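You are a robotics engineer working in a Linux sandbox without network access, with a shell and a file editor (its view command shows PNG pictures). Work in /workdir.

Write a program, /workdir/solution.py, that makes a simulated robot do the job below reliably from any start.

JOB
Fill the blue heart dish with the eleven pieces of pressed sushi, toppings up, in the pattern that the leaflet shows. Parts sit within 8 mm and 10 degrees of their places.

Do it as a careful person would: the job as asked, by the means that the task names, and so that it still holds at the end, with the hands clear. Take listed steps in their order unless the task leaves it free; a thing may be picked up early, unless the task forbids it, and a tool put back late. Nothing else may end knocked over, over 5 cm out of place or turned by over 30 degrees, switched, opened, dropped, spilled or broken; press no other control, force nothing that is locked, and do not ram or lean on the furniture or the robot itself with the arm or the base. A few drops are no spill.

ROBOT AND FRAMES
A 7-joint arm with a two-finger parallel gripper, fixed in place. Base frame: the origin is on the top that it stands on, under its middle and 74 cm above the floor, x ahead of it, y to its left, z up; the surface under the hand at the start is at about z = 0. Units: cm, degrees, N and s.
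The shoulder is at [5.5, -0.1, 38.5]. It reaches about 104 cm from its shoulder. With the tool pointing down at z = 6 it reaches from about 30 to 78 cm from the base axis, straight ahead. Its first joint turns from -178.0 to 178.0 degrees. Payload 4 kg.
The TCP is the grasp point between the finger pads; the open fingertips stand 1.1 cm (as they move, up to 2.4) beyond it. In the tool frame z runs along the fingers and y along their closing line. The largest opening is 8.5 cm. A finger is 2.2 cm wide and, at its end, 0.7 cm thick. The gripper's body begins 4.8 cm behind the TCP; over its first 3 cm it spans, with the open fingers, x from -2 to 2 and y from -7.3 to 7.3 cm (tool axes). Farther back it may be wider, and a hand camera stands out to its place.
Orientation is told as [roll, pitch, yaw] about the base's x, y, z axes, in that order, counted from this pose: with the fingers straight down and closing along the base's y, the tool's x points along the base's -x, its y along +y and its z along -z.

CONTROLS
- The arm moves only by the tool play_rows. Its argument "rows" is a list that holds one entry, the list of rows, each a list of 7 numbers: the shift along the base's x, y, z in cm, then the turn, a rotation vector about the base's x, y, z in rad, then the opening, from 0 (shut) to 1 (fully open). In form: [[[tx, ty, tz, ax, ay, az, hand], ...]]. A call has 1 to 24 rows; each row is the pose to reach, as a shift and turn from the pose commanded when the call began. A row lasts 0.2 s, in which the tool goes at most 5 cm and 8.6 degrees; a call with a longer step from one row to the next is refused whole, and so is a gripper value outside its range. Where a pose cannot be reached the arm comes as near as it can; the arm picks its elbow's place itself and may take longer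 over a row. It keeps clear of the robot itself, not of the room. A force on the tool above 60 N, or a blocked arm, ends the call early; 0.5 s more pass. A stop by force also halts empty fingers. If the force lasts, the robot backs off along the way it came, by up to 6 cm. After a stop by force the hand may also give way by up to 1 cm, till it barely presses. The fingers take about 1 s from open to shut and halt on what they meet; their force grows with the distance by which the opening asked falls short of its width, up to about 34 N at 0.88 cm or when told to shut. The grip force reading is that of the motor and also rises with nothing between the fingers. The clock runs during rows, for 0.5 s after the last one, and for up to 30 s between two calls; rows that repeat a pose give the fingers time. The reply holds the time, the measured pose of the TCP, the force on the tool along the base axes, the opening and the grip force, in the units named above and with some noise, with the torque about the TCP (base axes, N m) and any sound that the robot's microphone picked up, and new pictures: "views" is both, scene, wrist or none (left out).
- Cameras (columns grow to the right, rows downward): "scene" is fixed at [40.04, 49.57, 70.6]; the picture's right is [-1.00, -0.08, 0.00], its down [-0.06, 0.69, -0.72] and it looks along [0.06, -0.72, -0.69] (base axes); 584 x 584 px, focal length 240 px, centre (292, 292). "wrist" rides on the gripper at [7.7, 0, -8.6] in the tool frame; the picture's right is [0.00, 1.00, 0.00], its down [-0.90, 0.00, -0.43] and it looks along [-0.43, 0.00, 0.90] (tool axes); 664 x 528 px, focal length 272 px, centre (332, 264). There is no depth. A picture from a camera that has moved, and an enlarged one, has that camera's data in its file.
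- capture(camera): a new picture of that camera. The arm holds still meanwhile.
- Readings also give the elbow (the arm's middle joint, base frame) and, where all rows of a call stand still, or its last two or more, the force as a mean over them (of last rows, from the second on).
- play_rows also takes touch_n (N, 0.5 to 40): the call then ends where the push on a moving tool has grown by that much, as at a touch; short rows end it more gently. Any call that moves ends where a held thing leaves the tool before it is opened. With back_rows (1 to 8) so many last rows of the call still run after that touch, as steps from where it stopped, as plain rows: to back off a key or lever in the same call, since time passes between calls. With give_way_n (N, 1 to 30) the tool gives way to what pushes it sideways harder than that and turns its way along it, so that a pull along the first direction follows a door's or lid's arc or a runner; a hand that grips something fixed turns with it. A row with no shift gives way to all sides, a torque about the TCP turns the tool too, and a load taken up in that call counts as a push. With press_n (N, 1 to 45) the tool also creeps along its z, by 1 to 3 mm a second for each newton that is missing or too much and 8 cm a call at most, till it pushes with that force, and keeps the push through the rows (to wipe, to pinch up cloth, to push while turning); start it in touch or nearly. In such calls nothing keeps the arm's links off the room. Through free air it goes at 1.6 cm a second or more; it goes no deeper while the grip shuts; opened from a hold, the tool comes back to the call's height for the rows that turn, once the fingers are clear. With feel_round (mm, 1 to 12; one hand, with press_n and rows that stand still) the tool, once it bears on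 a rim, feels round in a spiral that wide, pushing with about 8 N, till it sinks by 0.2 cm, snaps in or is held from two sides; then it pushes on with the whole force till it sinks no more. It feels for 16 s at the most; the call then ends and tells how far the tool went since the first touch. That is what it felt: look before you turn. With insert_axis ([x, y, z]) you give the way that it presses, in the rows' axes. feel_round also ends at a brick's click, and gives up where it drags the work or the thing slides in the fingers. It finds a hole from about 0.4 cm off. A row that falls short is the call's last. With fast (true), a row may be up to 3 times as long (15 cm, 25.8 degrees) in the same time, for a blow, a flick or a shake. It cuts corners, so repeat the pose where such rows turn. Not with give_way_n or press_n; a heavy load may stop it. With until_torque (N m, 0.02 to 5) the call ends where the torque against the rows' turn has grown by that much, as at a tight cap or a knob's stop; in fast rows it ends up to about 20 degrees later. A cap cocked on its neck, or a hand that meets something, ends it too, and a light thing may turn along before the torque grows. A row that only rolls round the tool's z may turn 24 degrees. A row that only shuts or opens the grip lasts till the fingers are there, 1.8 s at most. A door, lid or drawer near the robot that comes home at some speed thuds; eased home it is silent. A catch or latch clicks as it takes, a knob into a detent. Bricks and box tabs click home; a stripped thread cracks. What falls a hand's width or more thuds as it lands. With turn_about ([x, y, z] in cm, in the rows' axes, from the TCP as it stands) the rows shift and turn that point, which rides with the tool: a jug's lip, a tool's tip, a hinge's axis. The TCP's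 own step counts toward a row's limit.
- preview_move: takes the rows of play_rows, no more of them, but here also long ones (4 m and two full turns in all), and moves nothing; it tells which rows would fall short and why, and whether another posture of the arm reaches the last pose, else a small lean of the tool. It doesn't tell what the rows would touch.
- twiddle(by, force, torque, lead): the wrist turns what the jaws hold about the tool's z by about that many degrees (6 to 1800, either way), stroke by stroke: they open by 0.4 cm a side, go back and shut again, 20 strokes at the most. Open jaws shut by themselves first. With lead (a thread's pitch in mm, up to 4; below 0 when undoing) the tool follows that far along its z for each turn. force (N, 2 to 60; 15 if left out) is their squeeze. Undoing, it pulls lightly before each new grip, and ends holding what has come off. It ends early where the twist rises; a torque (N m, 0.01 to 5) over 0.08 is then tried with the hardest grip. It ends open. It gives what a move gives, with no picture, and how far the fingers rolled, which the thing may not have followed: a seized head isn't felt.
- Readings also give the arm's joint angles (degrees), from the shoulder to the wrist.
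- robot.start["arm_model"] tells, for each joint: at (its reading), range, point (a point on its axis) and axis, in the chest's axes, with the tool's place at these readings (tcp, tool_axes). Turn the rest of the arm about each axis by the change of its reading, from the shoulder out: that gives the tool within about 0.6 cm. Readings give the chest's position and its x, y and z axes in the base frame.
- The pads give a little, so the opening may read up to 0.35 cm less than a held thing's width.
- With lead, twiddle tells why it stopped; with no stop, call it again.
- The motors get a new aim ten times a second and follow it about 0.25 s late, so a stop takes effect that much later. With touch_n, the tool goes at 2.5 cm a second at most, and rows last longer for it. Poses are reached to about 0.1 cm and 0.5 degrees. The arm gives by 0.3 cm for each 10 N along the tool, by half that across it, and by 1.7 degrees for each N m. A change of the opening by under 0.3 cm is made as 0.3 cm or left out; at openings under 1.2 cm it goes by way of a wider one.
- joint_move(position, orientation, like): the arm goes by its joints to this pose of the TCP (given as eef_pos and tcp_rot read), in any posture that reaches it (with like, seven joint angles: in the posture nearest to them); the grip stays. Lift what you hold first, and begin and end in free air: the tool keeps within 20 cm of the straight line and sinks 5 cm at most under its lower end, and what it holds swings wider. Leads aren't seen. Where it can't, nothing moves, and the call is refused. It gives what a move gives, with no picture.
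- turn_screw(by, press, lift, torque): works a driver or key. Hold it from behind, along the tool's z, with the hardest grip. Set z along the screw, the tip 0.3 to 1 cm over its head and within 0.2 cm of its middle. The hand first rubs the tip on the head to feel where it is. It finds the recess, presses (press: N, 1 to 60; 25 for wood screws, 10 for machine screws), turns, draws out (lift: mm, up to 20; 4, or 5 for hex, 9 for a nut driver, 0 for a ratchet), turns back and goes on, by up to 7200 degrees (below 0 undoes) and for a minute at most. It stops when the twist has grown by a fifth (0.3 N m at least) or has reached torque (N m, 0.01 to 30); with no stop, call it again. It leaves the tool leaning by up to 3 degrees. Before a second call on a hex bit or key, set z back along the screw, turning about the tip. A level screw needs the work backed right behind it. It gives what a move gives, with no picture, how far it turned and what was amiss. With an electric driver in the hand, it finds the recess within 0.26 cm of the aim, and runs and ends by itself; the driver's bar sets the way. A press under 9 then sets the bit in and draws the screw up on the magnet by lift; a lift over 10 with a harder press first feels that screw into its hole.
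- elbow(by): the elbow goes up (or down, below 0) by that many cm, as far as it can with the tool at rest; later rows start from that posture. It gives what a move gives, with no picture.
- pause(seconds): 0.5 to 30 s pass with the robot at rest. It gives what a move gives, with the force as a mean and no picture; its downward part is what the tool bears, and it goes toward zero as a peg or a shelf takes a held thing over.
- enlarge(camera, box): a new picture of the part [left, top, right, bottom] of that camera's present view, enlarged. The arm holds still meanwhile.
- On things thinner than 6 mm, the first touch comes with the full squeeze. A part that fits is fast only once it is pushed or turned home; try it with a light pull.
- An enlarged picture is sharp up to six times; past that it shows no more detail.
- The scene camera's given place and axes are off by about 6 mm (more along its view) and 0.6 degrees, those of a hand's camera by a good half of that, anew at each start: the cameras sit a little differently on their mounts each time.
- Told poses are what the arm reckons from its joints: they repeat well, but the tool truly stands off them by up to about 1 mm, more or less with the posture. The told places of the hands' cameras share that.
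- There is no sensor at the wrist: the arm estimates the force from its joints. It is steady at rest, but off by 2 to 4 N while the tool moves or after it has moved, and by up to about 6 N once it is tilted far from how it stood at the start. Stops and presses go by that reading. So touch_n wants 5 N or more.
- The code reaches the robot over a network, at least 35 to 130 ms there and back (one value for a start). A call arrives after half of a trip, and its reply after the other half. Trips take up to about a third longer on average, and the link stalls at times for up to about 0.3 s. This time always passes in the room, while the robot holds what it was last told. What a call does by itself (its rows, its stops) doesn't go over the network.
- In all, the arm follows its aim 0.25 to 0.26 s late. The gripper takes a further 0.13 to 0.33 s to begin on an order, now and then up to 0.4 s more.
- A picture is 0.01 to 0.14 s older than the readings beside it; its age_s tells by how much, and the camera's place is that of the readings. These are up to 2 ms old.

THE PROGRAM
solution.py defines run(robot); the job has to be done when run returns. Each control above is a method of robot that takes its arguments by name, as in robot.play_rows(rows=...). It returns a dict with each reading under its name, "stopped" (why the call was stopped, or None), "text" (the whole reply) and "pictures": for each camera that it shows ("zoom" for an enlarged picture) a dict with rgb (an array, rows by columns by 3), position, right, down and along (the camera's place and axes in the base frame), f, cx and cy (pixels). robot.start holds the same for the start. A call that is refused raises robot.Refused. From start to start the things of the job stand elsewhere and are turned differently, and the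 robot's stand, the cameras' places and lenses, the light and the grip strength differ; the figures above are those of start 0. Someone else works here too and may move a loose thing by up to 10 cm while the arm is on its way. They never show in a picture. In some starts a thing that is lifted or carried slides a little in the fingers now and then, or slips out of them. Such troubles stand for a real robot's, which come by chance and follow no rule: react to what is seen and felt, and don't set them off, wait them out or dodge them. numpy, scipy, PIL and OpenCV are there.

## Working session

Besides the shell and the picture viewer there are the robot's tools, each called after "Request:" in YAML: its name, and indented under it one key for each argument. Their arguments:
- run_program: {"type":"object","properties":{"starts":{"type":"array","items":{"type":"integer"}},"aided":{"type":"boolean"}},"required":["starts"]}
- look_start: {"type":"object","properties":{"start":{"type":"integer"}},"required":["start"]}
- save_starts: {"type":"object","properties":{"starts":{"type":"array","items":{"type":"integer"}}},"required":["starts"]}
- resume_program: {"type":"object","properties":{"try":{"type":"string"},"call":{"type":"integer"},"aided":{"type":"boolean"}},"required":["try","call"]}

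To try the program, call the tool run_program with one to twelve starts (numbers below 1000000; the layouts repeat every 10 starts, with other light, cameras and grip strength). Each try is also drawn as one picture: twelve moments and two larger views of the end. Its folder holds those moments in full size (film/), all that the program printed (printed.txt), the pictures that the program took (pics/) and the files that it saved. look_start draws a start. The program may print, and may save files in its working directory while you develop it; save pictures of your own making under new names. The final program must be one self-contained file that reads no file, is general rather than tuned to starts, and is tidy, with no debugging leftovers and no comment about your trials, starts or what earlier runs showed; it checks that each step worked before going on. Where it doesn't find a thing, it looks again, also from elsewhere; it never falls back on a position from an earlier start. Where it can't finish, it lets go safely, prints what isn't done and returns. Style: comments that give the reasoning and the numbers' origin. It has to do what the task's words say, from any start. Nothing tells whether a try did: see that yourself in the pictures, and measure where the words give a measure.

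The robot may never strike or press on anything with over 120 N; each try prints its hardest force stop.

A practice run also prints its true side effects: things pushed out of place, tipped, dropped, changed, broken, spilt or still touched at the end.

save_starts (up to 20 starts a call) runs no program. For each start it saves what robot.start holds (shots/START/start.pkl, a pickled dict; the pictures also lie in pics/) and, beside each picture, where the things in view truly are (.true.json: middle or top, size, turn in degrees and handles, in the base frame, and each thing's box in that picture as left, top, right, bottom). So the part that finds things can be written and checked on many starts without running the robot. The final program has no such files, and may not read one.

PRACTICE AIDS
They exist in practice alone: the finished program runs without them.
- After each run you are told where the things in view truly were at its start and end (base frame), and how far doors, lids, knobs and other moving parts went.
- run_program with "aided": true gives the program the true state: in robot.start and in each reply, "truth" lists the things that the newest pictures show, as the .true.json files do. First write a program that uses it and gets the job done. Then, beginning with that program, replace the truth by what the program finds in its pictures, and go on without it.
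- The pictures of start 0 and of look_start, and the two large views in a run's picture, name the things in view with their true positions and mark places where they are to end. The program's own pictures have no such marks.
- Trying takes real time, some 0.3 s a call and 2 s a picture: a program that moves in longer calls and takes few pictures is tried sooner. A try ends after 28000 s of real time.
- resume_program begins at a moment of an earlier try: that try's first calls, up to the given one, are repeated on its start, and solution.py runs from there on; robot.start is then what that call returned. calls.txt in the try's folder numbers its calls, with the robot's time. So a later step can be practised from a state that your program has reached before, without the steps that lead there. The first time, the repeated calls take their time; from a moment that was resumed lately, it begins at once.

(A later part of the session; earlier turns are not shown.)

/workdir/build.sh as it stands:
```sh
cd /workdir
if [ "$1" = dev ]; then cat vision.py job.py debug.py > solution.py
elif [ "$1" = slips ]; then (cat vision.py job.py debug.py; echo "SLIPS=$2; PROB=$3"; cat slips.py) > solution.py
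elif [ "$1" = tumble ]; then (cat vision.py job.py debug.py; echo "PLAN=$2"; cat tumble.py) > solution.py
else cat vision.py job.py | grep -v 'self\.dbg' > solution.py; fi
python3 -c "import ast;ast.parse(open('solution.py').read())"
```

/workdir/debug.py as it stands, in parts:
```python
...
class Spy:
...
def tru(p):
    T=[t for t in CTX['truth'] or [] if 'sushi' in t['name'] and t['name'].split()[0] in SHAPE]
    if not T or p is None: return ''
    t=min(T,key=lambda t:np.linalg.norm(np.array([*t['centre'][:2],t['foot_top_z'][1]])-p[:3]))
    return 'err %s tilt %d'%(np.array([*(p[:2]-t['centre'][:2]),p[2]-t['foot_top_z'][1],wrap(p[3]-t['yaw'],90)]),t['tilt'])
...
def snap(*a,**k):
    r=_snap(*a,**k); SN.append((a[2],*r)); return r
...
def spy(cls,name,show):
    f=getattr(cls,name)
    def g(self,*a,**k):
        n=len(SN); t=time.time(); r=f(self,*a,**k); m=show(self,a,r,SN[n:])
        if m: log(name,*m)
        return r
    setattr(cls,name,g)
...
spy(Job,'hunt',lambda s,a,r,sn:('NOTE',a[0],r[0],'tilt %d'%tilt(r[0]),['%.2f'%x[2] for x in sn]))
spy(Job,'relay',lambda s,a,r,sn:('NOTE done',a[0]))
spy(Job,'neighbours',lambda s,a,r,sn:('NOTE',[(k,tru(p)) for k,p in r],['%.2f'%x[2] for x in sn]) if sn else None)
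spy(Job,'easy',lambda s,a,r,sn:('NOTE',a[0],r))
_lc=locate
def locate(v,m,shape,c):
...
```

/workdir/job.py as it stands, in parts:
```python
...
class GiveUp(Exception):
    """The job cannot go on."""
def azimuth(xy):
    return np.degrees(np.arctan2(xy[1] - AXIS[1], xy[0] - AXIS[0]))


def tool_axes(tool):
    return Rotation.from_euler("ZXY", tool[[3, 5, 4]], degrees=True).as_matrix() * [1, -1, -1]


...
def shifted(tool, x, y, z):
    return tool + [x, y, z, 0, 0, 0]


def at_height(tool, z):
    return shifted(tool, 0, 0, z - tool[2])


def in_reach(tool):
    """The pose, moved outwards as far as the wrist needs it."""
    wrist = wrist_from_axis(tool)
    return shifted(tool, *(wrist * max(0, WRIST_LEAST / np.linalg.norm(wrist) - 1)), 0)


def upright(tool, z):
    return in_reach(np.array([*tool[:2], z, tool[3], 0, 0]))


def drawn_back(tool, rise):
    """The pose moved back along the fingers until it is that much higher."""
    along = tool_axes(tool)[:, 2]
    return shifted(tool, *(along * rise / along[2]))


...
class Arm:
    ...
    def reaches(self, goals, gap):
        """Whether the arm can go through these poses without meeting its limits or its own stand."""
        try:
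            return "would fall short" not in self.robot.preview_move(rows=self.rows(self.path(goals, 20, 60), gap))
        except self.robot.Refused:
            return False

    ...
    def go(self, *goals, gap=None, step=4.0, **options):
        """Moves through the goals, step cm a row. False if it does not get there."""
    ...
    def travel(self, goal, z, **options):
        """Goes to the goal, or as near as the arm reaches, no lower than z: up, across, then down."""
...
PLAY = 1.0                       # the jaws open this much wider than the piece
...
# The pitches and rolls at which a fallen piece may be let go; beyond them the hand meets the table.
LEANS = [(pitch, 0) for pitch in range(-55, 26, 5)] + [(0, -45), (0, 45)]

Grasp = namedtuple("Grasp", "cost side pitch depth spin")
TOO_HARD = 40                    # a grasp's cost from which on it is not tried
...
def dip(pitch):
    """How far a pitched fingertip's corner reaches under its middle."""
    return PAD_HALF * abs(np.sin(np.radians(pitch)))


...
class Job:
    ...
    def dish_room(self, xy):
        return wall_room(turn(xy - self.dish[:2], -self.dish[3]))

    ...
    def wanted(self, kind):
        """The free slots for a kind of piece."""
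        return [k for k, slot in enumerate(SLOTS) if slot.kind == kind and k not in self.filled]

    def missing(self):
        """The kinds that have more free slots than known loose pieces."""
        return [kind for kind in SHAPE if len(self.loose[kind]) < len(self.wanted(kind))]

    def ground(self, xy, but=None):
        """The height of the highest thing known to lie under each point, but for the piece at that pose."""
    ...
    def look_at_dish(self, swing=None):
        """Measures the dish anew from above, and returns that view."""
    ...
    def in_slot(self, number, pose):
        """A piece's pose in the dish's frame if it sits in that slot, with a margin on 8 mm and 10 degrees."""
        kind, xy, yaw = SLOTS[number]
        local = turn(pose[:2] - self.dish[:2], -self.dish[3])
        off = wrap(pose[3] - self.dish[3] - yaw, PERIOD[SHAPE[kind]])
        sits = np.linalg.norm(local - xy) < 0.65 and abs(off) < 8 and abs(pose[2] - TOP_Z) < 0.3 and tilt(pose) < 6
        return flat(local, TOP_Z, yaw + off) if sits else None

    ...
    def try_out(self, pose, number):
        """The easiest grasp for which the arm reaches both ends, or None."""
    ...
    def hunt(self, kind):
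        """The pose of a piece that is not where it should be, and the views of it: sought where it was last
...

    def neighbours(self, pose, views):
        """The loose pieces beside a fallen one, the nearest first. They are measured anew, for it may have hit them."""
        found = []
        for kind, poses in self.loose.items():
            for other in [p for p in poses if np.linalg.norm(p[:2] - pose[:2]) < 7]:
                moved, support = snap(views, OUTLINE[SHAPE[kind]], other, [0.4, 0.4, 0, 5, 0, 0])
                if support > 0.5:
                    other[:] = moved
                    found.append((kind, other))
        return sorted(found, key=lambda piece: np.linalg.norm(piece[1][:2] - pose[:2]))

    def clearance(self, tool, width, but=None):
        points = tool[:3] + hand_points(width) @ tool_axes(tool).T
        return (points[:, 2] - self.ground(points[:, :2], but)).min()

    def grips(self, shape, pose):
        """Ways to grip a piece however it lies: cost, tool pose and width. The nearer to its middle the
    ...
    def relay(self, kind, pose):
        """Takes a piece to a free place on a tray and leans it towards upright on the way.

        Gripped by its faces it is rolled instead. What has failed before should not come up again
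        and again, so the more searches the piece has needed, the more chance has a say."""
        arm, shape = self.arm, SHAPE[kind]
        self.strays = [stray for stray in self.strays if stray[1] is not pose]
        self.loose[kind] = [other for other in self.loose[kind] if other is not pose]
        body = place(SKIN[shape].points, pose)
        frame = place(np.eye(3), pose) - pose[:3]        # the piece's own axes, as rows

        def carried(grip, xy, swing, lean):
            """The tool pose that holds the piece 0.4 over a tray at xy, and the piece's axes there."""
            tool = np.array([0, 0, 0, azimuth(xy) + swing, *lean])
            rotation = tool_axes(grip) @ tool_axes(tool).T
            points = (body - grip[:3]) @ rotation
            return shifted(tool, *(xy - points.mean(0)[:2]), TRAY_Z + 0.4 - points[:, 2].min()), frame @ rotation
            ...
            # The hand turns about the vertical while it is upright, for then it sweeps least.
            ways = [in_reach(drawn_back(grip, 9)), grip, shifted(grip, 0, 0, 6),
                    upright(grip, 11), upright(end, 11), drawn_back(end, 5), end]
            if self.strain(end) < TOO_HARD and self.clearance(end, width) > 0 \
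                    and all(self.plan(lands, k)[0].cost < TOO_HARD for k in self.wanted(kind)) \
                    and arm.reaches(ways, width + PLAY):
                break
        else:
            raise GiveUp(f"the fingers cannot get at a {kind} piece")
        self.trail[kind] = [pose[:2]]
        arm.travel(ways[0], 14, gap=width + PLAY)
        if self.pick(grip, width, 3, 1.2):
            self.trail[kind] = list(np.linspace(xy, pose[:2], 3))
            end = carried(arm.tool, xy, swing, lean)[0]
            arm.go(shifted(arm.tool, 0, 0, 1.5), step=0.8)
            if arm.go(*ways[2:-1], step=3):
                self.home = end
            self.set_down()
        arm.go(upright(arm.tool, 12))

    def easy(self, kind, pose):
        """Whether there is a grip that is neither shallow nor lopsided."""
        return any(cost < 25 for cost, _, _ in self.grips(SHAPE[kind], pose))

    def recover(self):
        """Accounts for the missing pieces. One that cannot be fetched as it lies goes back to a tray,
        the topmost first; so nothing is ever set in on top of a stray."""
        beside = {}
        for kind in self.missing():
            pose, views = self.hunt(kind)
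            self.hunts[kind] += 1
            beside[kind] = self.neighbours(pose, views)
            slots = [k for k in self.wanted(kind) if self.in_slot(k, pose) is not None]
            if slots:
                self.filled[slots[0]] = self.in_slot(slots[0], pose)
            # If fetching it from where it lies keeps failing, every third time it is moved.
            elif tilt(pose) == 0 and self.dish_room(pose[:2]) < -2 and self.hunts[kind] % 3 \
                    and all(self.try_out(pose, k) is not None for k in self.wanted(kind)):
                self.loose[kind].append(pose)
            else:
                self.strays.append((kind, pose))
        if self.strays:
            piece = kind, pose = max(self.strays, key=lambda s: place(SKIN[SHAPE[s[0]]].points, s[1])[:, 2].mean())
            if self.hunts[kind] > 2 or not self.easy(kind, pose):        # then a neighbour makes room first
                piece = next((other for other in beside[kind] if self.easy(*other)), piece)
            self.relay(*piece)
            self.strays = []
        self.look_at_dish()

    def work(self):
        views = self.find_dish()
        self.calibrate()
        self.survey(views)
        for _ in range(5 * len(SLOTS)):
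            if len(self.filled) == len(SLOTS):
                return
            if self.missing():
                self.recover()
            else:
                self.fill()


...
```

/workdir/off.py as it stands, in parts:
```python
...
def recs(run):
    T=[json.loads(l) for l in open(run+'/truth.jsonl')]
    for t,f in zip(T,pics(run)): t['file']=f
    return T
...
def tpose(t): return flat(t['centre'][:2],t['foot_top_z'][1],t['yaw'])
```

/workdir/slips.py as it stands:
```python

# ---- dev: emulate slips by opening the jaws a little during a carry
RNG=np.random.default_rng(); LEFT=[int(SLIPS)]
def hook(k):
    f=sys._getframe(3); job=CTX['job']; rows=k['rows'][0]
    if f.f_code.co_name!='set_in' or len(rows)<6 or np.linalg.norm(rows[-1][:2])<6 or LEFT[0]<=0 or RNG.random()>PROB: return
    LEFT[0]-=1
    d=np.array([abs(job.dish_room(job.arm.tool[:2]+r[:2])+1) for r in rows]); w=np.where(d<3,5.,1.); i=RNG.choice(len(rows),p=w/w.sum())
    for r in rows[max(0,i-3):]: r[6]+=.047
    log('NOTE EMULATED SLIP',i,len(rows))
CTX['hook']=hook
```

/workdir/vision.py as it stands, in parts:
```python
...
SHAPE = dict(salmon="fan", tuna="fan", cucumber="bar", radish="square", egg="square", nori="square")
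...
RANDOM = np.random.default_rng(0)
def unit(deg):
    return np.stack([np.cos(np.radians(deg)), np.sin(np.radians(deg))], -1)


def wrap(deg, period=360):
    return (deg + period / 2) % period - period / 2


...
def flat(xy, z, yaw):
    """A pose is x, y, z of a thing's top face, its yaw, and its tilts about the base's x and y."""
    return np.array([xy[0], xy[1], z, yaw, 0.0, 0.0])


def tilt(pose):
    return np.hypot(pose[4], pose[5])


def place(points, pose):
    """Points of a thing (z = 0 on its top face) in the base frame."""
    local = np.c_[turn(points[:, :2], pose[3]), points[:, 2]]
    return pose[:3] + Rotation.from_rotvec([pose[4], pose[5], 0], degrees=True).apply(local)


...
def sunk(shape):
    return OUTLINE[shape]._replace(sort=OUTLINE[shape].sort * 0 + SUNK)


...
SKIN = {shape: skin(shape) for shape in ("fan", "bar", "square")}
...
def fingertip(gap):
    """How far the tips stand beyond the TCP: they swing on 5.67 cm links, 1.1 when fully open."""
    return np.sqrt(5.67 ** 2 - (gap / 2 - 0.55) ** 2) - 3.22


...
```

```bash
cd /workdir && cp job.py job_v4.py && python3 - <<'E'
s=open('job.py').read()
a=s.index("    def neighbours(self, pose, views):"); b=s.index("    def clearance(")
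s=s[:a]+'''    def measure_neighbours(self, pose, views):
        """Measures the loose pieces beside a fallen one anew, for it may have hit them."""
        for kind, poses in self.loose.items():
            for other in [p for p in poses if np.linalg.norm(p[:2] - pose[:2]) < 7]:
                moved, support = snap(views, sunk(SHAPE[kind]), other, [0.4, 0.4, 0.12, 5, 0, 0])
                if support > 0.45:
                    other[:] = at_height(moved, other[2])

'''+s[b:]
s=s.replace('''        """Takes a piece to a free place on a tray and leans it towards upright on the way.

        Gripped''','''        """Takes a piece to a free place on a tray and leans it towards upright on the way. False if there is no way.

        Gripped''')
s=s.replace('''        self.strays = [stray for stray in self.strays if stray[1] is not pose]
        self.loose[kind] = [other for other in self.loose[kind] if other is not pose]
''','''        self.strays = [stray for stray in self.strays if stray[1] is not pose]
''')
s=s.replace('''        else:
            raise GiveUp(f"the fingers cannot get at a {kind} piece")
        self.trail[kind] = [pose[:2]]''','''        else:
            self.strays.append((kind, pose))
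            return False
        self.trail[kind] = [pose[:2]]''')
a=s.index("        arm.go(upright(arm.tool, 12))\n\n    def easy"); b=s.index("    def work(self):")
s=s[:a]+'''        arm.go(upright(arm.tool, 12))
        return True

    def nudge(self, kind, pose):
        """Pushes a piece that is hemmed in or propped up into the open, with the narrow sides of both
        fingers, whose tips stay over a tray's rim (1.4). False if there is no way."""
        arm, body = self.arm, place(SKIN[SHAPE[kind]].points, pose)
        middle, options = body.mean(0)[:2], []
        for way in range(0, 360, 15):
            push = NUDGE * unit(way)
            blocked = np.mean([self.ground(body[::3, :2] + k * push, pose) > body[::3, 2] + 0.3 for k in (0.5, 1)])
            crowded = np.mean(self.ground(middle + push + 4 * unit(np.arange(0, 360, 20)), pose) > 1.5)
            # A tray's rim runs some 6 cm outside of the places where the pieces stood: keep off it.
            before, after = cdist([middle, middle + push], self.tray_places).min(1)
            cost = 300 * blocked + 30 * crowded + 3 * (after if before < 6 else max(0, 9 - after))
            cost += RANDOM.exponential(2 * self.hunts[kind])
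            for heading, pitch, z in product((way, way + 180), range(-30, 31, 15), (1.55, 2.3, 3.3)):
                tips = np.array([*middle, z + dip(pitch), azimuth(middle) + wrap(heading - azimuth(middle)), pitch, 0])
                tool = shifted(tips, *(-tool_axes(tips)[:, 2] * fingertip(PLAY)))
                strain = max(self.strain(shifted(tool, *(k * push), 0)) for k in (-1.5, 0))
                if tips[2] < body[:, 2].max() - 0.6 and strain < TOO_HARD:
                    options.append((cost + strain + abs(pitch) / 3 + 5 * z, tool, np.r_[push, 0, 0, 0, 0]))
        for _, tool, push in sorted(options, key=lambda option: option[0]):
            behind = (tool - k * push for k in np.arange(0.5, 1.8, 0.08))
            start = next((t for t in behind if self.clearance(t, 0) > 0.15), None)
            if start is None or any(self.clearance(start + k * push, 0, pose) < 0.1 for k in np.linspace(0, 1, 6)):
                continue
            ways = [in_reach(drawn_back(start, 9)), drawn_back(start, 3), start, start + push]
            if arm.reaches(ways, PLAY):
                self.trail[kind] = [middle + push[:2]]
                arm.travel(ways[0], 14, gap=PLAY)
                if arm.go(ways[1], step=2) and arm.go(start, step=1, touch_n=8):
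                    arm.go(ways[3], step=0.4, touch_n=7)
                    arm.go(arm.tool - 0.1 * push, step=0.4)
                arm.go(drawn_back(arm.tool, 5), upright(arm.tool, 12), step=2)
                return True
        return False

    def recover(self):
        """Accounts for the missing pieces. One that cannot be fetched as it lies goes back to a tray,
        the topmost first; so nothing is ever set in on top of a stray."""
        for kind in self.missing():
            pose, views = self.hunt(kind)
            self.hunts[kind] += 1
            self.measure_neighbours(pose, views)
            slots = [k for k in self.wanted(kind) if self.in_slot(k, pose) is not None]
            if slots:
                self.filled[slots[0]] = self.in_slot(slots[0], pose)
            # If fetching it from where it lies keeps failing, every third time it is moved.
            elif tilt(pose) == 0 and self.dish_room(pose[:2]) < -2 and self.hunts[kind] % 3 \\
                    and all(self.try_out(pose, k) is not None for k in self.wanted(kind)):
                self.loose[kind].append(pose)
            else:
                self.strays.append((kind, pose))
        if self.strays:
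            kind, pose = max(self.strays, key=lambda s: place(SKIN[SHAPE[s[0]]].points, s[1])[:, 2].mean())
            # Where all grips are shallow or lopsided, pushing and gripping take turns; else a push is every fourth try.
            easy = any(cost < 25 for cost, _, _ in self.grips(SHAPE[kind], pose))
            push_first = self.hunts[kind] % 4 in ((0,) if easy else (1, 3))
            if not any(means(kind, pose) for means in (self.relay, self.nudge)[::-1 if push_first else 1]):
                raise GiveUp(f"the fingers cannot get at a {kind} piece")
            self.strays = []
        self.look_at_dish()

'''+s[b:]
s=s.replace('''LEANS = [(pitch, 0) for pitch in range(-55, 26, 5)] + [(0, -45), (0, 45)]
''','''LEANS = [(pitch, 0) for pitch in range(-55, 26, 5)] + [(0, -45), (0, 45)]
NUDGE = 3.0                      # a push this long frees room for an open finger
''')
open('job.py','w').write(s)
d=open('debug.py').read()
a=d.index("spy(Job,'relay'"); b=d.index("_lc=locate")
d=d[:a]+'''spy(Job,'relay',lambda s,a,r,sn:('NOTE done',a[0],r) if r else ('NOTE',a[0],'NO WAY'))
spy(Job,'nudge',lambda s,a,r,sn:('NOTE',a[0],r,s.trail[a[0]],s.arm.tool))
spy(Job,'measure_neighbours',lambda s,a,r,sn:('NOTE',[tru(x[1]) for x in sn],['%.2f'%x[2] for x in sn]) if sn else None)
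'''+d[b:]
open('debug.py','w').write(d)
E
bash build.sh dev; cat off.py; awk 'length>120{print FILENAME": "FNR}' job.py vision.py
```

```text
# offline helpers
import json,glob,cv2,numpy as np,time,re
exec(open('vision.py').read()+open('job.py').read())
np.set_printoptions(precision=2,suppress=True,linewidth=200)
def pic(f):
    c=json.load(open(f[:-4]+'.json')); c['rgb']=cv2.imread(f)[...,::-1].copy(); return c
def mount_of(run):
    l=[x for x in open(run+'/log.txt') if ' mount ' in x][-1]
    return np.array(re.search(r'\[(.*?)\]',l).group(1).split(),float)
def pics(run):
    return sorted([f for f in glob.glob(run+'/pics/*.png') if '/000_' not in f],key=lambda f:int(f.split('/')[-1].split('_')[0]))
def recs(run):
    T=[json.loads(l) for l in open(run+'/truth.jsonl')]
    for t,f in zip(T,pics(run)): t['file']=f
    return T
def view(t,m): return View(pic(t['file']),m,t['gap'])
def tpose(t): return flat(t['centre'][:2],t['foot_top_z'][1],t['yaw'])
```

```bash
cd /workdir && python3 - <<'E'
s=open('job.py').read()
a=s.index("        if self.strays:\n            kind, pose = max("); b=s.index("        self.look_at_dish()\n\n    def work")
s=s[:a]+'''        strays = sorted(self.strays, key=lambda s: -place(SKIN[SHAPE[s[0]]].points, s[1])[:, 2].mean())
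        if strays and not any(self.dislodge(*stray) for stray in strays):
            raise GiveUp(f"the fingers cannot get at a {strays[0][0]} piece")
        self.strays = []
'''+s[b:]
s=s.replace('''    def recover(self):''','''    def dislodge(self, kind, pose):
        """Where all grips are shallow or lopsided, pushing and gripping take turns; else each fourth try is a push."""
        easy = any(cost < 25 for cost, _, _ in self.grips(SHAPE[kind], pose))
        if self.hunts[kind] % 4 in ((0,) if easy else (1, 3)):
            return self.nudge(kind, pose) or self.relay(kind, pose)
        return self.relay(kind, pose) or self.nudge(kind, pose)

    def recover(self):''')
open('job.py','w').write(s)
E
grep survey runs/037*/log.txt
cat > t31.py <<'E'
exec(open('off.py').read())
class A:
    tool=np.zeros(6)
    def reaches(s,*a): return True
    def travel(s,*a,**k): print('travel',a,k)
    def go(s,*g,**k): s.tool=g[-1]; print('go',g,k); return True
Job_init=Job.__init__
Arm=lambda r:A()
j=Job(None); j.dish=flat((32.06,-4.71),2.1,273.6)
T=[t for t in recs(glob.glob('runs/037*')[0]) if t['truth']][-1]['truth']
allT={}
for r in recs(glob.glob('runs/037*')[0]):
    for t in r['truth'] or []:
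        if t['name'].split()[0] in SHAPE: allT[t['name']]=t
for n,t in allT.items():
    print(n,t['centre'],t['yaw'],t['tilt'])
    if t['tilt']<3 and t['foot_top_z'][1]<2.9: j.loose[n.split()[0]].append(tpose(t)); j.tray_places.append(np.array(t['centre'][:2]))
pose=np.array([20.18,-24.54,2.38,-125.23,-75.2,-100.21]); j.strays=[('tuna',pose)]; j.hunts['tuna']=1
t=time.time(); print(j.dislodge('tuna',pose),time.time()-t, j.trail['tuna'])
E
python3 t31.py
```

```text
338.8 #52 survey {'salmon': [], 'tuna': [[21.1, -24.8, 2.7]], 'cucumber': [[51.6, 11.2, 2.7], [8.2, -24.5, 2.7]], 'radish': [[64.4, 11.6, 2.7], [25.6, -27.5, 2.7]], 'egg': [[46.0, 16.2, 2.7], [19.3, -22.3, 2.7]], 'nori': [[59.5, 17.6, 2.7]]} (array([-0.6 ,  0.63,  0.49]), np.float64(-39.17733285208596))
salmon sushi fan [39.3, -1.7, 2.0] 6.0 0
tuna sushi fan [35.2, -11.9, 2.0] -84.0 0
cucumber sushi bar [8.4, -24.4, 1.6] -50.0 0
radish sushi square [25.7, -27.7, 1.6] -143.0 0
egg sushi square [19.7, -22.3, 1.6] -125.0 0
nori sushi square [59.5, 17.6, 1.6] -134.0 0
travel (array([  18.99,  -28.94,   13.  , -120.  ,    0.  ,    0.  ]), 14) {'gap': 1.0}
go (array([  18.99,  -28.94,    7.  , -120.  ,    0.  ,    0.  ]),) {'step': 2}
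go (array([  18.99,  -28.94,    4.  , -120.  ,    0.  ,    0.  ]),) {'step': 1, 'touch_n': 8}
go (array([  20.49,  -26.34,    4.  , -120.  ,    0.  ,    0.  ]),) {'step': 0.4, 'touch_n': 7}
go (array([  20.34,  -26.6 ,    4.  , -120.  ,    0.  ,    0.  ]),) {'step': 0.4}
go (array([  20.34,  -26.6 ,    9.  , -120.  ,    0.  ,    0.  ]), array([  20.34,  -26.6 ,   12.  , -120.  ,    0.  ,    0.  ])) {'step': 2}
True 1.2287054061889648 [array([ 22.8 , -22.34])]
```

```bash
cd /workdir && bash build.sh dev; awk 'length>120{print FILENAME": "FNR}' job.py vision.py
```

```text
(no output)
```

Request:
resume_program:
  try: "036_start136"
  call: 157
  aided: true

```text
start 136: the program ran to its end; ended at 1991 s after 897 calls; force stops 2, the hardest at 69 N; side effects: none; picture: runs/038_start136/film.png
truly, at the start (base frame, cm): heart dish middle [32.7, -5.2, 1.1], turned -131.0 degrees; salmon sushi fan middle [57.1, 4.4, 1.6], turned -127.0 degrees; salmon sushi fan middle [15.0, -16.1, 1.6], turned -56.0 degrees; tuna sushi fan middle [18.1, -34.8, 1.6], turned -136.0 degrees; tuna sushi fan middle [54.1, 23.0, 1.6], turned -42.0 degrees; cucumber sushi bar middle [51.9, 11.2, 1.6], turned -133.0 degrees; cucumber sushi bar middle [8.4, -24.4, 1.6], turned -50.0 degrees; radish sushi square middle [64.6, 11.7, 1.6], turned -129.0 degrees; radish sushi square middle [25.6, -27.7, 1.6], turned -142.0 degrees; egg sushi square middle [46.1, 16.3, 1.6], turned -147.0 degrees; egg sushi square middle [19.8, -22.3, 1.6], turned -124.0 degrees; nori sushi square middle [59.5, 17.6, 1.6], turned -134.0 degrees; steel sushi tray middle [55.4, 14.0, 0.7], turned -137.0 degrees; napkin middle [68.4, 31.4, 2.3], its own corners [[67.9, 29.7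, 0.1], [76.0, 26.1, 0.2], [65.6, 36.9, 5.3], [64.8, 41.1, 0.1]], 15% lying open; sushi heart leaflet middle [56.7, -21.2, 13.3], turned -136.0 degrees
truly, at the end (base frame, cm): heart dish middle [32.7, -5.2, 1.1], turned -131.0 degrees; salmon sushi fan middle [30.3, -12.3, 2.0], turned -176.0 degrees; salmon sushi fan middle [39.3, -1.7, 2.0], turned 6.0 degrees; tuna sushi fan middle [16.2, -42.5, 2.5], turned -129.0 degrees; tuna sushi fan middle [35.2, -11.9, 2.0], turned -84.0 degrees; cucumber sushi bar middle [51.9, 11.2, 1.6], turned -133.0 degrees; cucumber sushi bar middle [9.4, -26.3, 1.6], turned -52.0 degrees; radish sushi square middle [64.6, 11.7, 1.6], turned -129.0 degrees; radish sushi square middle [26.9, -29.8, 1.6], turned -150.0 degrees; egg sushi square middle [46.1, 16.3, 1.6], turned -147.0 degrees; egg sushi square middle [20.2, -23.8, 1.6], turned -117.0 degrees; nori sushi square middle [59.5, 17.6, 1.6], turned -134.0 degrees; brown sushi tray middle [17.2, -27.2, 0.7], turned -138.0 degrees
Stopped: the arm is stopped on its way (stopped in row 3: the force on the tool passed its limit at 60 N (the readings are from after the stop); the commanded pose is now the measured one)
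Not in place: tuna, cucumber, cucumber, radish, nori, egg, egg, radish
```

```bash
cd /workdir; cut -c1-190 runs/038*/log.txt | tail -n +9 | sed -E 's/  +/ /g'
```

```text
391.0 #90 hunt NOTE salmon [39.22 -1.75 2.96 6.03 0. 0. ] tilt 0 ['0.75']
401.5 #92 close_in 3 None
401.5 #92 fill 
417.4 #104 NOTE locate [ 21.63 -24.11 2.7 ] merit 0.57 tilt 126 tuna s [21.0, -25.1, 2.9] err [-0.07 -0.02 -0.01] tilt 125
417.4 #104 hunt NOTE tuna [ 20.25 -24.49 2.2 -136.62 -86.78 -92.67] tilt 126 ['0.24']
417.4 #104 measure_neighbours NOTE ['err [-0.11 -0.03 -0.01 -0.41] tilt 0', 'err [-0.15 -0.03 -0.11 0.37] tilt 0'] ['0.77', '0.60']
417.4 #104 relay NOTE tuna NO WAY
439.4 #111 nudge NOTE tuna True [array([ 22.82, -22.36])] [ 20.36 -26.62 12. -120. 0. 0. ]
449.8 #117 elbow [-34. 23. 74. 111. -25. 65. -64.] -> [-66. 12. 27. 110. -7. 59. -86.]
460.4 #126 NOTE locate [ 21.44 -24.61 2.7 ] merit 0.62 tilt 129 tuna s [22.2, -23.5, 2.9] err [-0.11 0.03 -0.13] tilt 130
460.4 #126 hunt NOTE tuna [ 21.32 -23.02 2.04 -119.81 -65.42 -111.44] tilt 129 ['0.26']
460.4 #126 measure_neighbours NOTE ['err [-0.08 -0. -0.08 -0.25] tilt 0', 'err [-0.2 -0.06 -0.22 -1.25] tilt 0'] ['0.76', '0.60']
483.7 #133 nudge NOTE tuna True [array([ 20.96, -25.86])] [ 22.94 -22.43 12. -120. 0. 0. ]
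492.5 #139 elbow [-42. 22. 69. 110. -23. 64. -66.] -> [-54. 16. 48. 110. -14. 60. -77.]
504.3 #148 NOTE locate [ 20.11 -26.75 2.7 ] merit 0.64 tilt 144 tuna s [21.1, -25.8, 2.7] err [-0.09 -0. -0.07] tilt 143
504.3 #148 hunt NOTE tuna [ 20.41 -25.48 1.69 -116.76 -69.23 -126.46] tilt 144 ['0.21']
504.3 #148 measure_neighbours NOTE ['err [-0.11 0.01 -0.02 -0.36] tilt 0', 'err [-0.21 -0.07 -0.14 0.2 ] tilt 0'] ['0.82', '0.75']
530.4 #155 nudge NOTE tuna True [array([ 19.93, -28.23])] [ 21.91 -24.8 12. -120. 0. 0. ]
539.6 #161 elbow [-37. 29. 76. 107. -31. 69. -59.] -> [-54. 18. 46. 107. -15. 61. -77.]
550.9 #170 NOTE locate [ 21.63 -27.93 2.7 ] merit 0.63 tilt 178 tuna s [19.9, -28.0, 1.6] err [-0.14 0.05 -0.05] tilt 180
550.9 #170 hunt NOTE tuna [ 19.73 -27.94 0.4 -95.93 -55.19 -169.62] tilt 178 ['0.29']
550.9 #170 measure_neighbours NOTE ['err [-0.11 0.01 -0.05 -0.19] tilt 0', 'err [-0.14 -0.01 -0.16 0.41] tilt 0'] ['0.77', '0.76']
576.9 #177 nudge NOTE tuna True [array([ 18.78, -30.43])] [ 20.76 -27. 12. -120. 0. 0. ]
587.3 #183 elbow [-43. 29. 78. 109. -30. 69. -58.] -> [-59. 17. 48. 108. -15. 61. -77.]
598.3 #192 NOTE locate [ 17.92 -28.69 2.7 ] merit 0.66 tilt 173 tuna s [18.6, -30.2, 1.6] err [-0.14 0.02 0.02] tilt 180
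598.3 #192 hunt NOTE tuna [ 18.36 -30.26 0.48 21.43 113.96 -130.89] tilt 173 ['0.16']
628.7 #203 NOTE relay pick True [ 19.68 -30.6 3.54 -74.48 20. -5.83] gap 4.35 -> 4.40 1.4 N
631.7 #205 STOP stopped in row 8: the held thing left the tool; the commanded pose is [19.33, -30.49, 11.16] 4.37 0.0
638.2 #207 elbow [-132. 52. -39. 137. 3. 2. 94.] -> [-127. 49. -31. 137. -72. 7. 168.]
638.2 #207 NOTE set_down [ 17.3 -29.79 5.74 -7.78 -30. 0. ]
644.9 #209 elbow [-134. 64. -47. 136. -67. -13. 165.] -> [-122. 55. -29. 137. 56. -8. 40.]
653.4 #213 elbow [-134. 53. -41. 137. 59. 3. 38.] -> [-131. 52. -38. 137. -29. 2. 126.]
655.2 #214 relay NOTE done tuna True
685.8 #236 elbow [ 26. 30. 114. 127. -29. 69. -50.] -> [ 62. 6. 127. 127. -6. 57. -84.]
687.8 #239 NOTE locate [ 20.1 -28.34 2.7 ] merit 0.66 tilt 174 tuna s [19.3, -30.1, 1.6] err [-0.18 -0.07 -0.01] tilt 180
687.8 #239 hunt NOTE tuna [ 19.05 -30.24 0.44 32.85 123.5 -123.63] tilt 174 ['0.16']
712.7 #242 elbow [ 33. -53. 111. 138. 72. 28. 16.] -> [ 55. -33. 151. 137. -32. 13. 123.]
725.3 #252 NOTE relay pick True [ 18.48 -30.24 2.96 12.2 -25. -2.85] gap 6.15 -> 6.19 0.7 N
732.1 #254 NOTE set_down [ 19.25 -29.94 5.28 53.34 25. 0. ]
738.9 #259 elbow [115. -47. 149. 138. 95. 47. 2.] -> [125. -44. 163. 138. 95. 36. 2.]
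742.3 #261 elbow [ 81. -44. 134. 132. 68. 33. 52.] -> [ 97. -36. 159. 132. 42. 18. 78.]
742.3 #261 relay NOTE done tuna True
751.7 #263 joint_move [129. -30. 147. 135. 40. 25. 72.] -> [-22. 26. -1. 134. 2. 20. 107.]
780.3 #286 NOTE locate [ 19.51 -28.5 2.7 ] merit 0.67 tilt 178 tuna s [18.5, -30.4, 1.6] err [-0.1 0.08 -0.08] tilt 180
780.3 #286 hunt NOTE tuna [ 18.43 -30.31 0.37 -31.63 -35.87 174.82] tilt 178 ['0.23']
799.8 #293 nudge NOTE tuna True [array([ 20.43, -27.65])] [ 18.09 -31.7 12. -120. 0. 0. ]
810.2 #299 elbow [-44. 22. 71. 111. -24. 63. -66.] -> [-53. 17. 55. 110. -16. 60. -75.]
822.1 #308 NOTE locate [ 18.12 -27.52 2.7 ] merit 0.67 tilt 174 tuna s [19.4, -28.8, 1.6] err [-0.12 -0. 0.01] tilt 180
822.1 #308 hunt NOTE tuna [ 19.18 -28.83 0.46 -52.41 38.8 -170.35] tilt 174 ['0.15']
822.1 #308 measure_neighbours NOTE ['err [-0.12 -0.01 -0.11 0.16] tilt 0', 'err [-0.13 -0.01 -0.14 0.1 ] tilt 0'] ['0.83', '0.83']
841.9 #311 elbow [-52. 42. 41. 114. -40. 61. -0.] -> [-72. 36. 11. 113. -23. 51. -19.]
850.3 #317 NOTE relay pick True [ 18.77 -29.19 2.98 -147.01 25. -1.83] gap 6.20 -> 6.27 0.5 N
857.4 #320 elbow [ -1. 51. 38. 140. -50. -2. -46.] -> [-20. 45. 12. 140. -87. -22. -10.]
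857.4 #320 NOTE set_down [ 19.47 -28.38 5.3 -125.43 -30. 0. ]
864.9 #325 relay NOTE done tuna True
869.7 #327 elbow [ -37. 32. -45. 137. -127. -29. 50.] -> [ -6. 24. -3. 138. -176. -17. 101.]
879.5 #328 joint_move [ -6. 24. -3. 138. -176. -17. 101.] -> [ -4. 24. 0. 138. -1. 18. -73.]
895.6 #341 NOTE locate [ 17.43 -27.64 2.7 ] merit 0.65 tilt 173 tuna s [19.0, -29.0, 1.6] err [-0.11 0.05 -0.02] tilt 180
895.6 #341 hunt NOTE tuna [ 18.76 -28.97 0.43 -55.59 35.9 -169.7 ] tilt 173 ['0.14']
895.6 #341 measure_neighbours NOTE ['err [-0.1 0.04 -0.07 -0.43] tilt 0', 'err [-0.11 0.01 -0.12 -0.19] tilt 0'] ['0.82', '0.83']
921.6 #349 NOTE relay pick True [ 18.74 -29.12 2.82 -145.65 10. -2.5 ] gap 6.20 -> 6.24 0.3 N
930.7 #352 elbow [ 10. 60. 49. 139. -76. 7. -26.] -> [ 5. 56. 41. 139. 30. 3. -133.]
930.7 #352 NOTE set_down [ 19. -28.62 4.88 -126.23 -35. 0. ]
937.2 #354 elbow [ 3. 64. 43. 138. 40. -6. -143.] -> [-16. 55. 16. 138. -77. -22. -26.]
944.2 #358 relay NOTE done tuna True
947.9 #360 elbow [ -36. 32. -44. 137. -129. -28. 51.] -> [ -25. 28. -28. 137. -144. -22. 66.]
958.4 #361 joint_move [ -25. 28. -28. 137. -144. -22. 66.] -> [ -2. 24. 3. 138. -4. 18. -71.]
974.0 #374 NOTE locate [ 17.24 -27.72 2.7 ] merit 0.57 tilt 173 tuna s [18.9, -29.0, 1.6] err [-0.14 -0.03 -0.03] tilt 180
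974.0 #374 hunt NOTE tuna [ 18.62 -29.07 0.43 -48.72 48.82 -166. ] tilt 173 ['0.17']
974.0 #374 measure_neighbours NOTE ['err [-0.1 0.01 -0.05 -0.61] tilt 0'] ['0.80']
997.2 #381 NOTE relay pick True [ 18.28 -29.45 2.94 36.36 -25. 2.39] gap 6.20 -> 6.24 0.8 N
1004.1 #384 elbow [-12. 46. 34. 140. -28. -2. 118.] -> [-22. 43. 20. 140. -81. -11. 171.]
1004.1 #384 NOTE set_down [ 18.84 -28.75 5.32 53.48 25. 0. ]
1011.2 #389 relay NOTE done tuna True
1033.8 #407 elbow [-37. 37. 54. 84. -31. 74. 118.] -> [-50. 31. 30. 84. -16. 69. 106.]
1042.3 #414 NOTE locate [ 20.05 -29.94 2.7 ] merit 0.67 tilt 174 tuna s [18.4, -29.2, 1.6] err [-0.11 -0. -0.04] tilt 180
1042.3 #414 hunt NOTE tuna [ 18.18 -29.26 0.42 -31.37 75.55 -156.91] tilt 174 ['0.19']
1061.8 #421 nudge NOTE tuna True [array([ 20.84, -26.77])] [ 18.21 -29.4 12. -135. 0. 0. ]
1072.2 #427 elbow [-39. 27. 72. 107. -28. 67. -62.] -> [-52. 19. 49. 107. -16. 62. -75.]
1083.4 #436 NOTE locate [ 21.91 -28.05 2.7 ] merit 0.66 tilt 174 tuna s [20.1, -27.5, 1.6] err [-0.18 -0.04 -0.01] tilt 180
1083.4 #436 hunt NOTE tuna [ 19.81 -27.57 0.45 -48.32 60.63 -163.73] tilt 174 ['0.16']
1083.4 #436 measure_neighbours NOTE ['err [-0.11 0.01 -0.05 -0.15] tilt 0', 'err [-0.15 -0. -0.17 0.07] tilt 0'] ['0.75', '0.73']
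1083.4 #436 relay NOTE tuna NO WAY
1109.3 #444 nudge NOTE tuna True [array([ 22.43, -25.06])] [ 19.8 -27.69 12. -135. 0. 0. ]
1123.6 #454 elbow [-22. 40. 61. 84. -35. 77. -63.] -> [-37. 32. 32. 83. -17. 70. -78.]
1134.4 #463 NOTE locate [ 45.24 -28.84 2.7 ] merit -0.43 tilt 97 tuna s [35.2, -11.9, 2.0] err [ 9.01 -14.29 4.72] tilt 0
1162.7 #477 NOTE locate [ 23.42 -23.84 2.7 ] merit 0.58 tilt 172 tuna s [21.8, -25.9, 1.6] err [-0.14 -0.06 -0.05] tilt 180
1162.7 #477 hunt NOTE tuna [ 21.54 -26.04 0.41 -21.05 99.07 -141.73] tilt 172 ['0.17']
1162.7 #477 measure_neighbours NOTE ['err [-0.08 -0.04 -0.09 0.98] tilt 0', 'err [-0.18 -0.1 -0.2 -0.06] tilt 0'] ['0.70', '0.73']
1162.7 #477 relay NOTE tuna NO WAY
1185.8 #484 nudge NOTE tuna True [array([ 21.26, -28.49])] [ 22.35 -24.43 12. -105. 0. 0. ]
1203.4 #498 NOTE locate [ 21.76 -29.95 2.7 ] merit 0.67 tilt 174 tuna s [21.0, -28.1, 1.6] err [-0.18 0.04 -0.04] tilt 180
1203.4 #498 hunt NOTE tuna [ 20.71 -28.07 0.42 -66.48 13.29 -174.2 ] tilt 174 ['0.19']
1203.4 #498 measure_neighbours NOTE ['err [-0.09 -0.02 -0.08 0.49] tilt 0', 'err [-0.13 0.01 -0.21 0.35] tilt 0'] ['0.74', '0.67']
1228.3 #505 nudge NOTE tuna True [array([ 20.5, -30.7])] [ 21.53 -26.88 12. -105. 0. 0. ]
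1239.3 #511 elbow [-43. 29. 76. 107. -31. 69. -59.] -> [-62. 18. 43. 107. -14. 61. -78.]
1249.8 #520 NOTE locate [ 19.05 -29.33 2.7 ] merit 0.64 tilt 172 tuna s [20.3, -30.6, 1.6] err [-0.17 0.05 0.01] tilt 180
1249.8 #520 hunt NOTE tuna [ 19.99 -30.56 0.47 -63.47 17.41 -172.07] tilt 172 ['0.18']
1249.8 #520 measure_neighbours NOTE ['err [-0.09 0. -0.04 0.1 ] tilt 0'] ['0.82']
1272.8 #527 nudge NOTE tuna True [array([ 22.71, -32.42])] [ 19.06 -28.77 12. -45. 0. 0. ]
1295.7 #541 elbow [-47. 28. 64. 103. -27. 67. -65.] -> [-68. 19. 32. 102. -12. 62. -81.]
1295.7 #542 NOTE locate [ 20.72 -31.52 2.7 ] merit 0.68 tilt 175 tuna s [21.6, -32.1, 1.6] err [-0.16 -0.07 -0. ] tilt 180
1295.7 #542 hunt NOTE tuna [ 21.4 -32.25 0.45 40.42 152.73 -86.75] tilt 175 ['0.17']
1295.7 #542 measure_neighbours NOTE ['err [-0.11 -0.02 -0.02 -0.03] tilt 0'] ['0.80']
1315.5 #549 NOTE relay pick True [ 20.8 -32.58 2.91 -144.55 30. 1.84] gap 6.20 -> 6.24 0.4 N
1320.1 #551 NOTE set_down [ 21.4 -32.01 5.33 -94.48 -20. 0. ]
1326.7 #556 relay NOTE done tuna True
1345.0 #570 NOTE locate [ 20.1 -31.46 2.7 ] merit 0.63 tilt 172 tuna s [21.3, -32.3, 1.6] err [-0.18 -0. -0. ] tilt 180
1345.0 #570 hunt NOTE tuna [ 20.97 -32.34 0.46 -49.65 41.86 -167.14] tilt 172 ['0.16']
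1345.0 #570 measure_neighbours NOTE ['err [-0.11 -0.01 -0.1 -0.01] tilt 0'] ['0.82']
1366.0 #577 NOTE relay pick True [ 20.87 -32.53 2.82 32.62 -15. 2.46] gap 6.20 -> 6.24 0.2 N
1374.8 #580 elbow [-14. 48. 36. 134. -28. 3. 122.] -> [-29. 43. 15. 133. 82. 15. 13.]
1374.8 #580 NOTE set_down [ 21.08 -32.16 4.91 54.84 25. 0. ]
1384.3 #586 elbow [-87. 42. -35. 125. 52. 29. 65.] -> [-66. 36. -6. 126. 11. 19. 106.]
1384.3 #586 relay NOTE done tuna True
1412.7 #610 NOTE locate [ 20.99 -30.87 2.7 ] merit 0.67 tilt 174 tuna s [20.9, -32.6, 1.6] err [-0.09 -0.03 -0.06] tilt 180
1412.7 #610 hunt NOTE tuna [ 20.74 -32.72 0.4 24.81 138.68 -105.55] tilt 174 ['0.15']
1437.3 #621 NOTE relay pick True [ 20.36 -32.9 2.97 -144.28 20. 1.68] gap 6.15 -> 6.16 0.9 N
1446.1 #624 elbow [ -3. 53. 44. 133. -40. 6. -52.] -> [ -16. 47. 24. 133. 70. 13. -161.]
1446.1 #624 NOTE set_down [ 21.02 -32.31 5.24 -125.75 -30. 0. ]
1452.9 #626 elbow [ -9. 57. 39. 133. 68. -3. -160.] -> [-11. 56. 36. 133. -10. -1. -82.]
1461.0 #630 elbow [ -5. 51. 41. 133. -11. 5. -81.] -> [ -23. 45. 15. 132. 76. 20. -168.]
1462.6 #631 relay NOTE done tuna True
1467.1 #633 elbow [ -38. 33. -46. 137. 52. 30. -129.] -> [-17. 26. -17. 137. 22. 20. -96.]
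1484.5 #646 NOTE locate [ 17.83 -33.34 2.7 ] merit 0.66 tilt 177 tuna s [19.6, -34.2, 1.6] err [-0.07 0.03 -0.08] tilt 180
1484.5 #646 hunt NOTE tuna [ 19.48 -34.2 0.37 -23.84 105.69 -142.28] tilt 177 ['0.14']
1505.9 #653 nudge NOTE tuna True [array([ 21.99, -35.88])] [ 18.51 -32.4 12. -45. 0. 0. ]
1526.6 #667 NOTE locate [ 20.2 -35.16 2.7 ] merit 0.67 tilt 177 tuna s [21.7, -35.3, 1.6] err [-0.13 0.01 -0.09] tilt 180
1526.6 #667 hunt NOTE tuna [ 21.62 -35.26 0.36 -57.78 -86. 154.78] tilt 177 ['0.25']
1544.0 #670 elbow [ -5. 48. 41. 143. 3. -12. -80.] -> [-26. 42. 12. 142. -60. -24. -17.]
1551.8 #676 NOTE relay pick True [ 21.78 -34.56 2.83 -109.14 -30. 1.95] gap 6.20 -> 6.41 5.3 N
1565.3 #680 elbow [-15. 55. 47. 143. 37. -29. 90.] -> [-37. 46. 16. 143. -19. -25. 148.]
1565.3 #680 NOTE set_down [ 21.74 -34.3 3.87 83.89 25. 0. ]
1572.1 #685 relay NOTE done tuna True
1590.6 #697 elbow [ 19. 31. 115. 127. -30. 69. -47.] -> [ 43. 10. 118. 127. -10. 58. -77.]
1592.7 #700 NOTE locate [ 20.15 -34.95 2.7 ] merit 0.67 tilt 174 tuna s [21.6, -35.2, 1.6] err [-0.14 0.03 -0.06] tilt 180
1592.7 #700 hunt NOTE tuna [ 21.58 -35.13 0.39 -92. -54.46 165.28] tilt 174 ['0.21']
1609.1 #703 elbow [ 90. -44. 141. 145. 123. 39. -157.] -> [ 103. -38. 160. 144. 136. 28. -171.]
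1612.4 #705 elbow [ 93. -56. 148. 142. 136. 46. -165.] -> [ 98. -53. 155. 142. 142. 40. -172.]
1617.7 #709 NOTE relay pick True [ 21.38 -34.55 3.19 -96.64 -20. 5.43] gap 6.20 -> 6.24 0.9 N
1627.6 #712 elbow [ 69. -66. 109. 122. 78. 62. 47.] -> [ 99. -40. 163. 121. 28. 23. 93.]
1631.6 #713 NOTE set_down [ 21.71 -33.99 4.1 83.91 25. 0. ]
1634.2 #715 elbow [106. -56. 154. 141. 132. 49. 10.] -> [114. -52. 166. 141. 139. 42. 1.]
1639.9 #719 elbow [106. -50. 151. 144. 126. 48. 13.] -> [123. -45. 175. 143. 141. 33. -5.]
1645.1 #721 elbow [ 87. -42. 143. 125. 53. 30. 99.] -> [104. -37. 169. 124. 19. 21. 133.]
1645.1 #721 relay NOTE done tuna True
1655.5 #723 joint_move [136. -28. 156. 134. 28. 23. 84.] -> [-22. 26. -1. 134. 1. 20. 108.]
1674.3 #736 elbow [-54. 28. 58. 99. -26. 67. -68.] -> [-85. 21. 11. 98. -4. 62. -89.]
1674.3 #737 NOTE locate [ 20.06 -34.93 2.7 ] merit 0.68 tilt 175 tuna s [21.4, -35.2, 1.6] err [-0.14 -0.01 -0.01] tilt 180
1674.3 #737 hunt NOTE tuna [ 21.35 -35.17 0.45 -81.57 -66.63 162.03] tilt 175 ['0.19']
1696.9 #742 elbow [-83. 52. -30. 134. 121. 32. 26.] -> [-68. 47. -8. 135. 143. 20. 0.]
1702.0 #746 NOTE relay pick True [ 21.22 -34.81 3.05 81.19 15. -4.12] gap 6.20 -> 6.24 1.2 N
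1711.0 #749 elbow [-52. 56. 48. 144. 66. -62. -20.] -> [-74. 46. 17. 143. 52. -40. -3.]
1711.0 #749 NOTE set_down [ 20.5 -34.53 3.87 -36.42 -25. 0. ]
1720.6 #755 elbow [-97. 44. -40. 123. 54. 33. -19.] -> [-84. 38. -20. 123. 32. 23. 2.]
1720.6 #755 relay NOTE done tuna True
1732.5 #761 elbow [-79. 31. -53. 96. 26. 67. 68.] -> [-56. 22. -17. 97. 7. 62. 86.]
1744.3 #770 NOTE locate [ 19.74 -35.14 2.7 ] merit 0.66 tilt 174 tuna s [21.3, -35.3, 1.6] err [-0.09 0.03 -0.02] tilt 180
1744.3 #770 hunt NOTE tuna [ 21.31 -35.22 0.44 -71.94 -76.92 156.83] tilt 174 ['0.25']
1767.5 #777 nudge NOTE tuna True [array([ 22.11, -37.65])] [ 21.02 -33.59 12. -75. 0. 0. ]
1787.6 #791 NOTE locate [ 20.48 -38.08 2.7 ] merit 0.63 tilt 174 tuna s [22.2, -37.8, 1.6] err [-0.06 -0.01 -0.11] tilt 180
1787.6 #791 hunt NOTE tuna [ 22.24 -37.75 0.35 -76.41 -83.21 153.13] tilt 174 ['0.19']
1806.4 #798 NOTE relay pick True [ 22.01 -37.35 3.19 88.32 15. -4.95] gap 6.20 -> 6.24 0.6 N
1815.5 #801 elbow [-114. 55. -34. 141. -4. -27. 63.] -> [-96. 48. -8. 141. 35. -33. 20.]
1815.5 #801 NOTE set_down [ 21.23 -36.98 4.03 -36.72 -30. 0. ]
1822.3 #806 relay NOTE done tuna True
1840.1 #820 NOTE locate [ 20.6 -37.91 2.7 ] merit 0.70 tilt 174 tuna s [22.1, -37.9, 1.6] err [-0.05 0.01 -0.11] tilt 180
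1840.1 #820 hunt NOTE tuna [ 22.15 -37.86 0.35 -90.21 -63.06 163.07] tilt 174 ['0.18']
1859.0 #827 NOTE relay pick True [ 21.14 -37.05 3.16 -182.42 30. -2.07] gap 4.40 -> 4.45 1.3 N
1864.9 #829 NOTE set_down [ 21.94 -36.85 5.56 -96.9 -30. 0. ]
1871.6 #834 relay NOTE done tuna True
1891.4 #848 NOTE locate [ 19.76 -38.77 2.7 ] merit 0.68 tilt 179 tuna s [21.8, -38.0, 1.6] err [-0.19 0.03 -0.07] tilt 180
1891.4 #848 hunt NOTE tuna [ 21.61 -37.95 0.38 -4.99 -173.33 45.87] tilt 179 ['0.25']
1916.3 #856 NOTE relay pick True [ 20.92 -37.32 3.13 -159.65 15. -0.57] gap 4.40 -> 4.45 0.4 N
1921.4 #858 NOTE set_down [ 21.4 -37.08 5.11 -97.64 -30. 0. ]
1928.4 #863 relay NOTE done tuna True
1940.9 #869 elbow [-58. 36. 67. 93. -34. 74. -61.] -> [-83. 25. 22. 92. -10. 64. -84.]
1951.4 #878 NOTE locate [ 16.59 -39.5 2.7 ] merit 0.87 tilt 15 tuna s [16.3, -40.1, 2.0] err [-0.08 -0. -0.1 ] tilt 13
1951.4 #878 hunt NOTE tuna [ 16.43 -39.88 3.01 -140.81 -11.06 10.75] tilt 15 ['0.54']
1974.1 #885 nudge NOTE tuna True [array([ 15.48, -42.47])] [ 16.69 -37.95 12. -105. 0. 0. ]
1985.9 #892 STOP stopped in row 2: the force on the tool passed its limit at 69 N (the [-0.43, -47.0, 32.12] 8.48 0.0
1987.4 #893 STOP stopped in row 3: the force on the tool passed its limit at 60 N (the [0.03, -47.36, 33.34] 8.48 0.4
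1991.3 #895 elbow [-58. 34. 61. 91. -30. 70. -67.] -> [-87. 24. 14. 90. -5. 63. -90.]
1991.3 #895 VERDICT FAIL 0.4/0 1.4/2 0.8/2 BAD3(tilt0 z3.1) 69.2/2 BAD4(tilt0 z2.7) 277.8/34 BAD5(tilt0 z2.7) 221.9/43 BAD6(tilt0 z2.7) 281.6/26 BAD7(tilt0 z2.7) 352.9/42 BAD8(tilt0 z2.7) 19
1991.3 #895 real 2641 s [136. 66. 175. 145. 176. 77. 172.]
```

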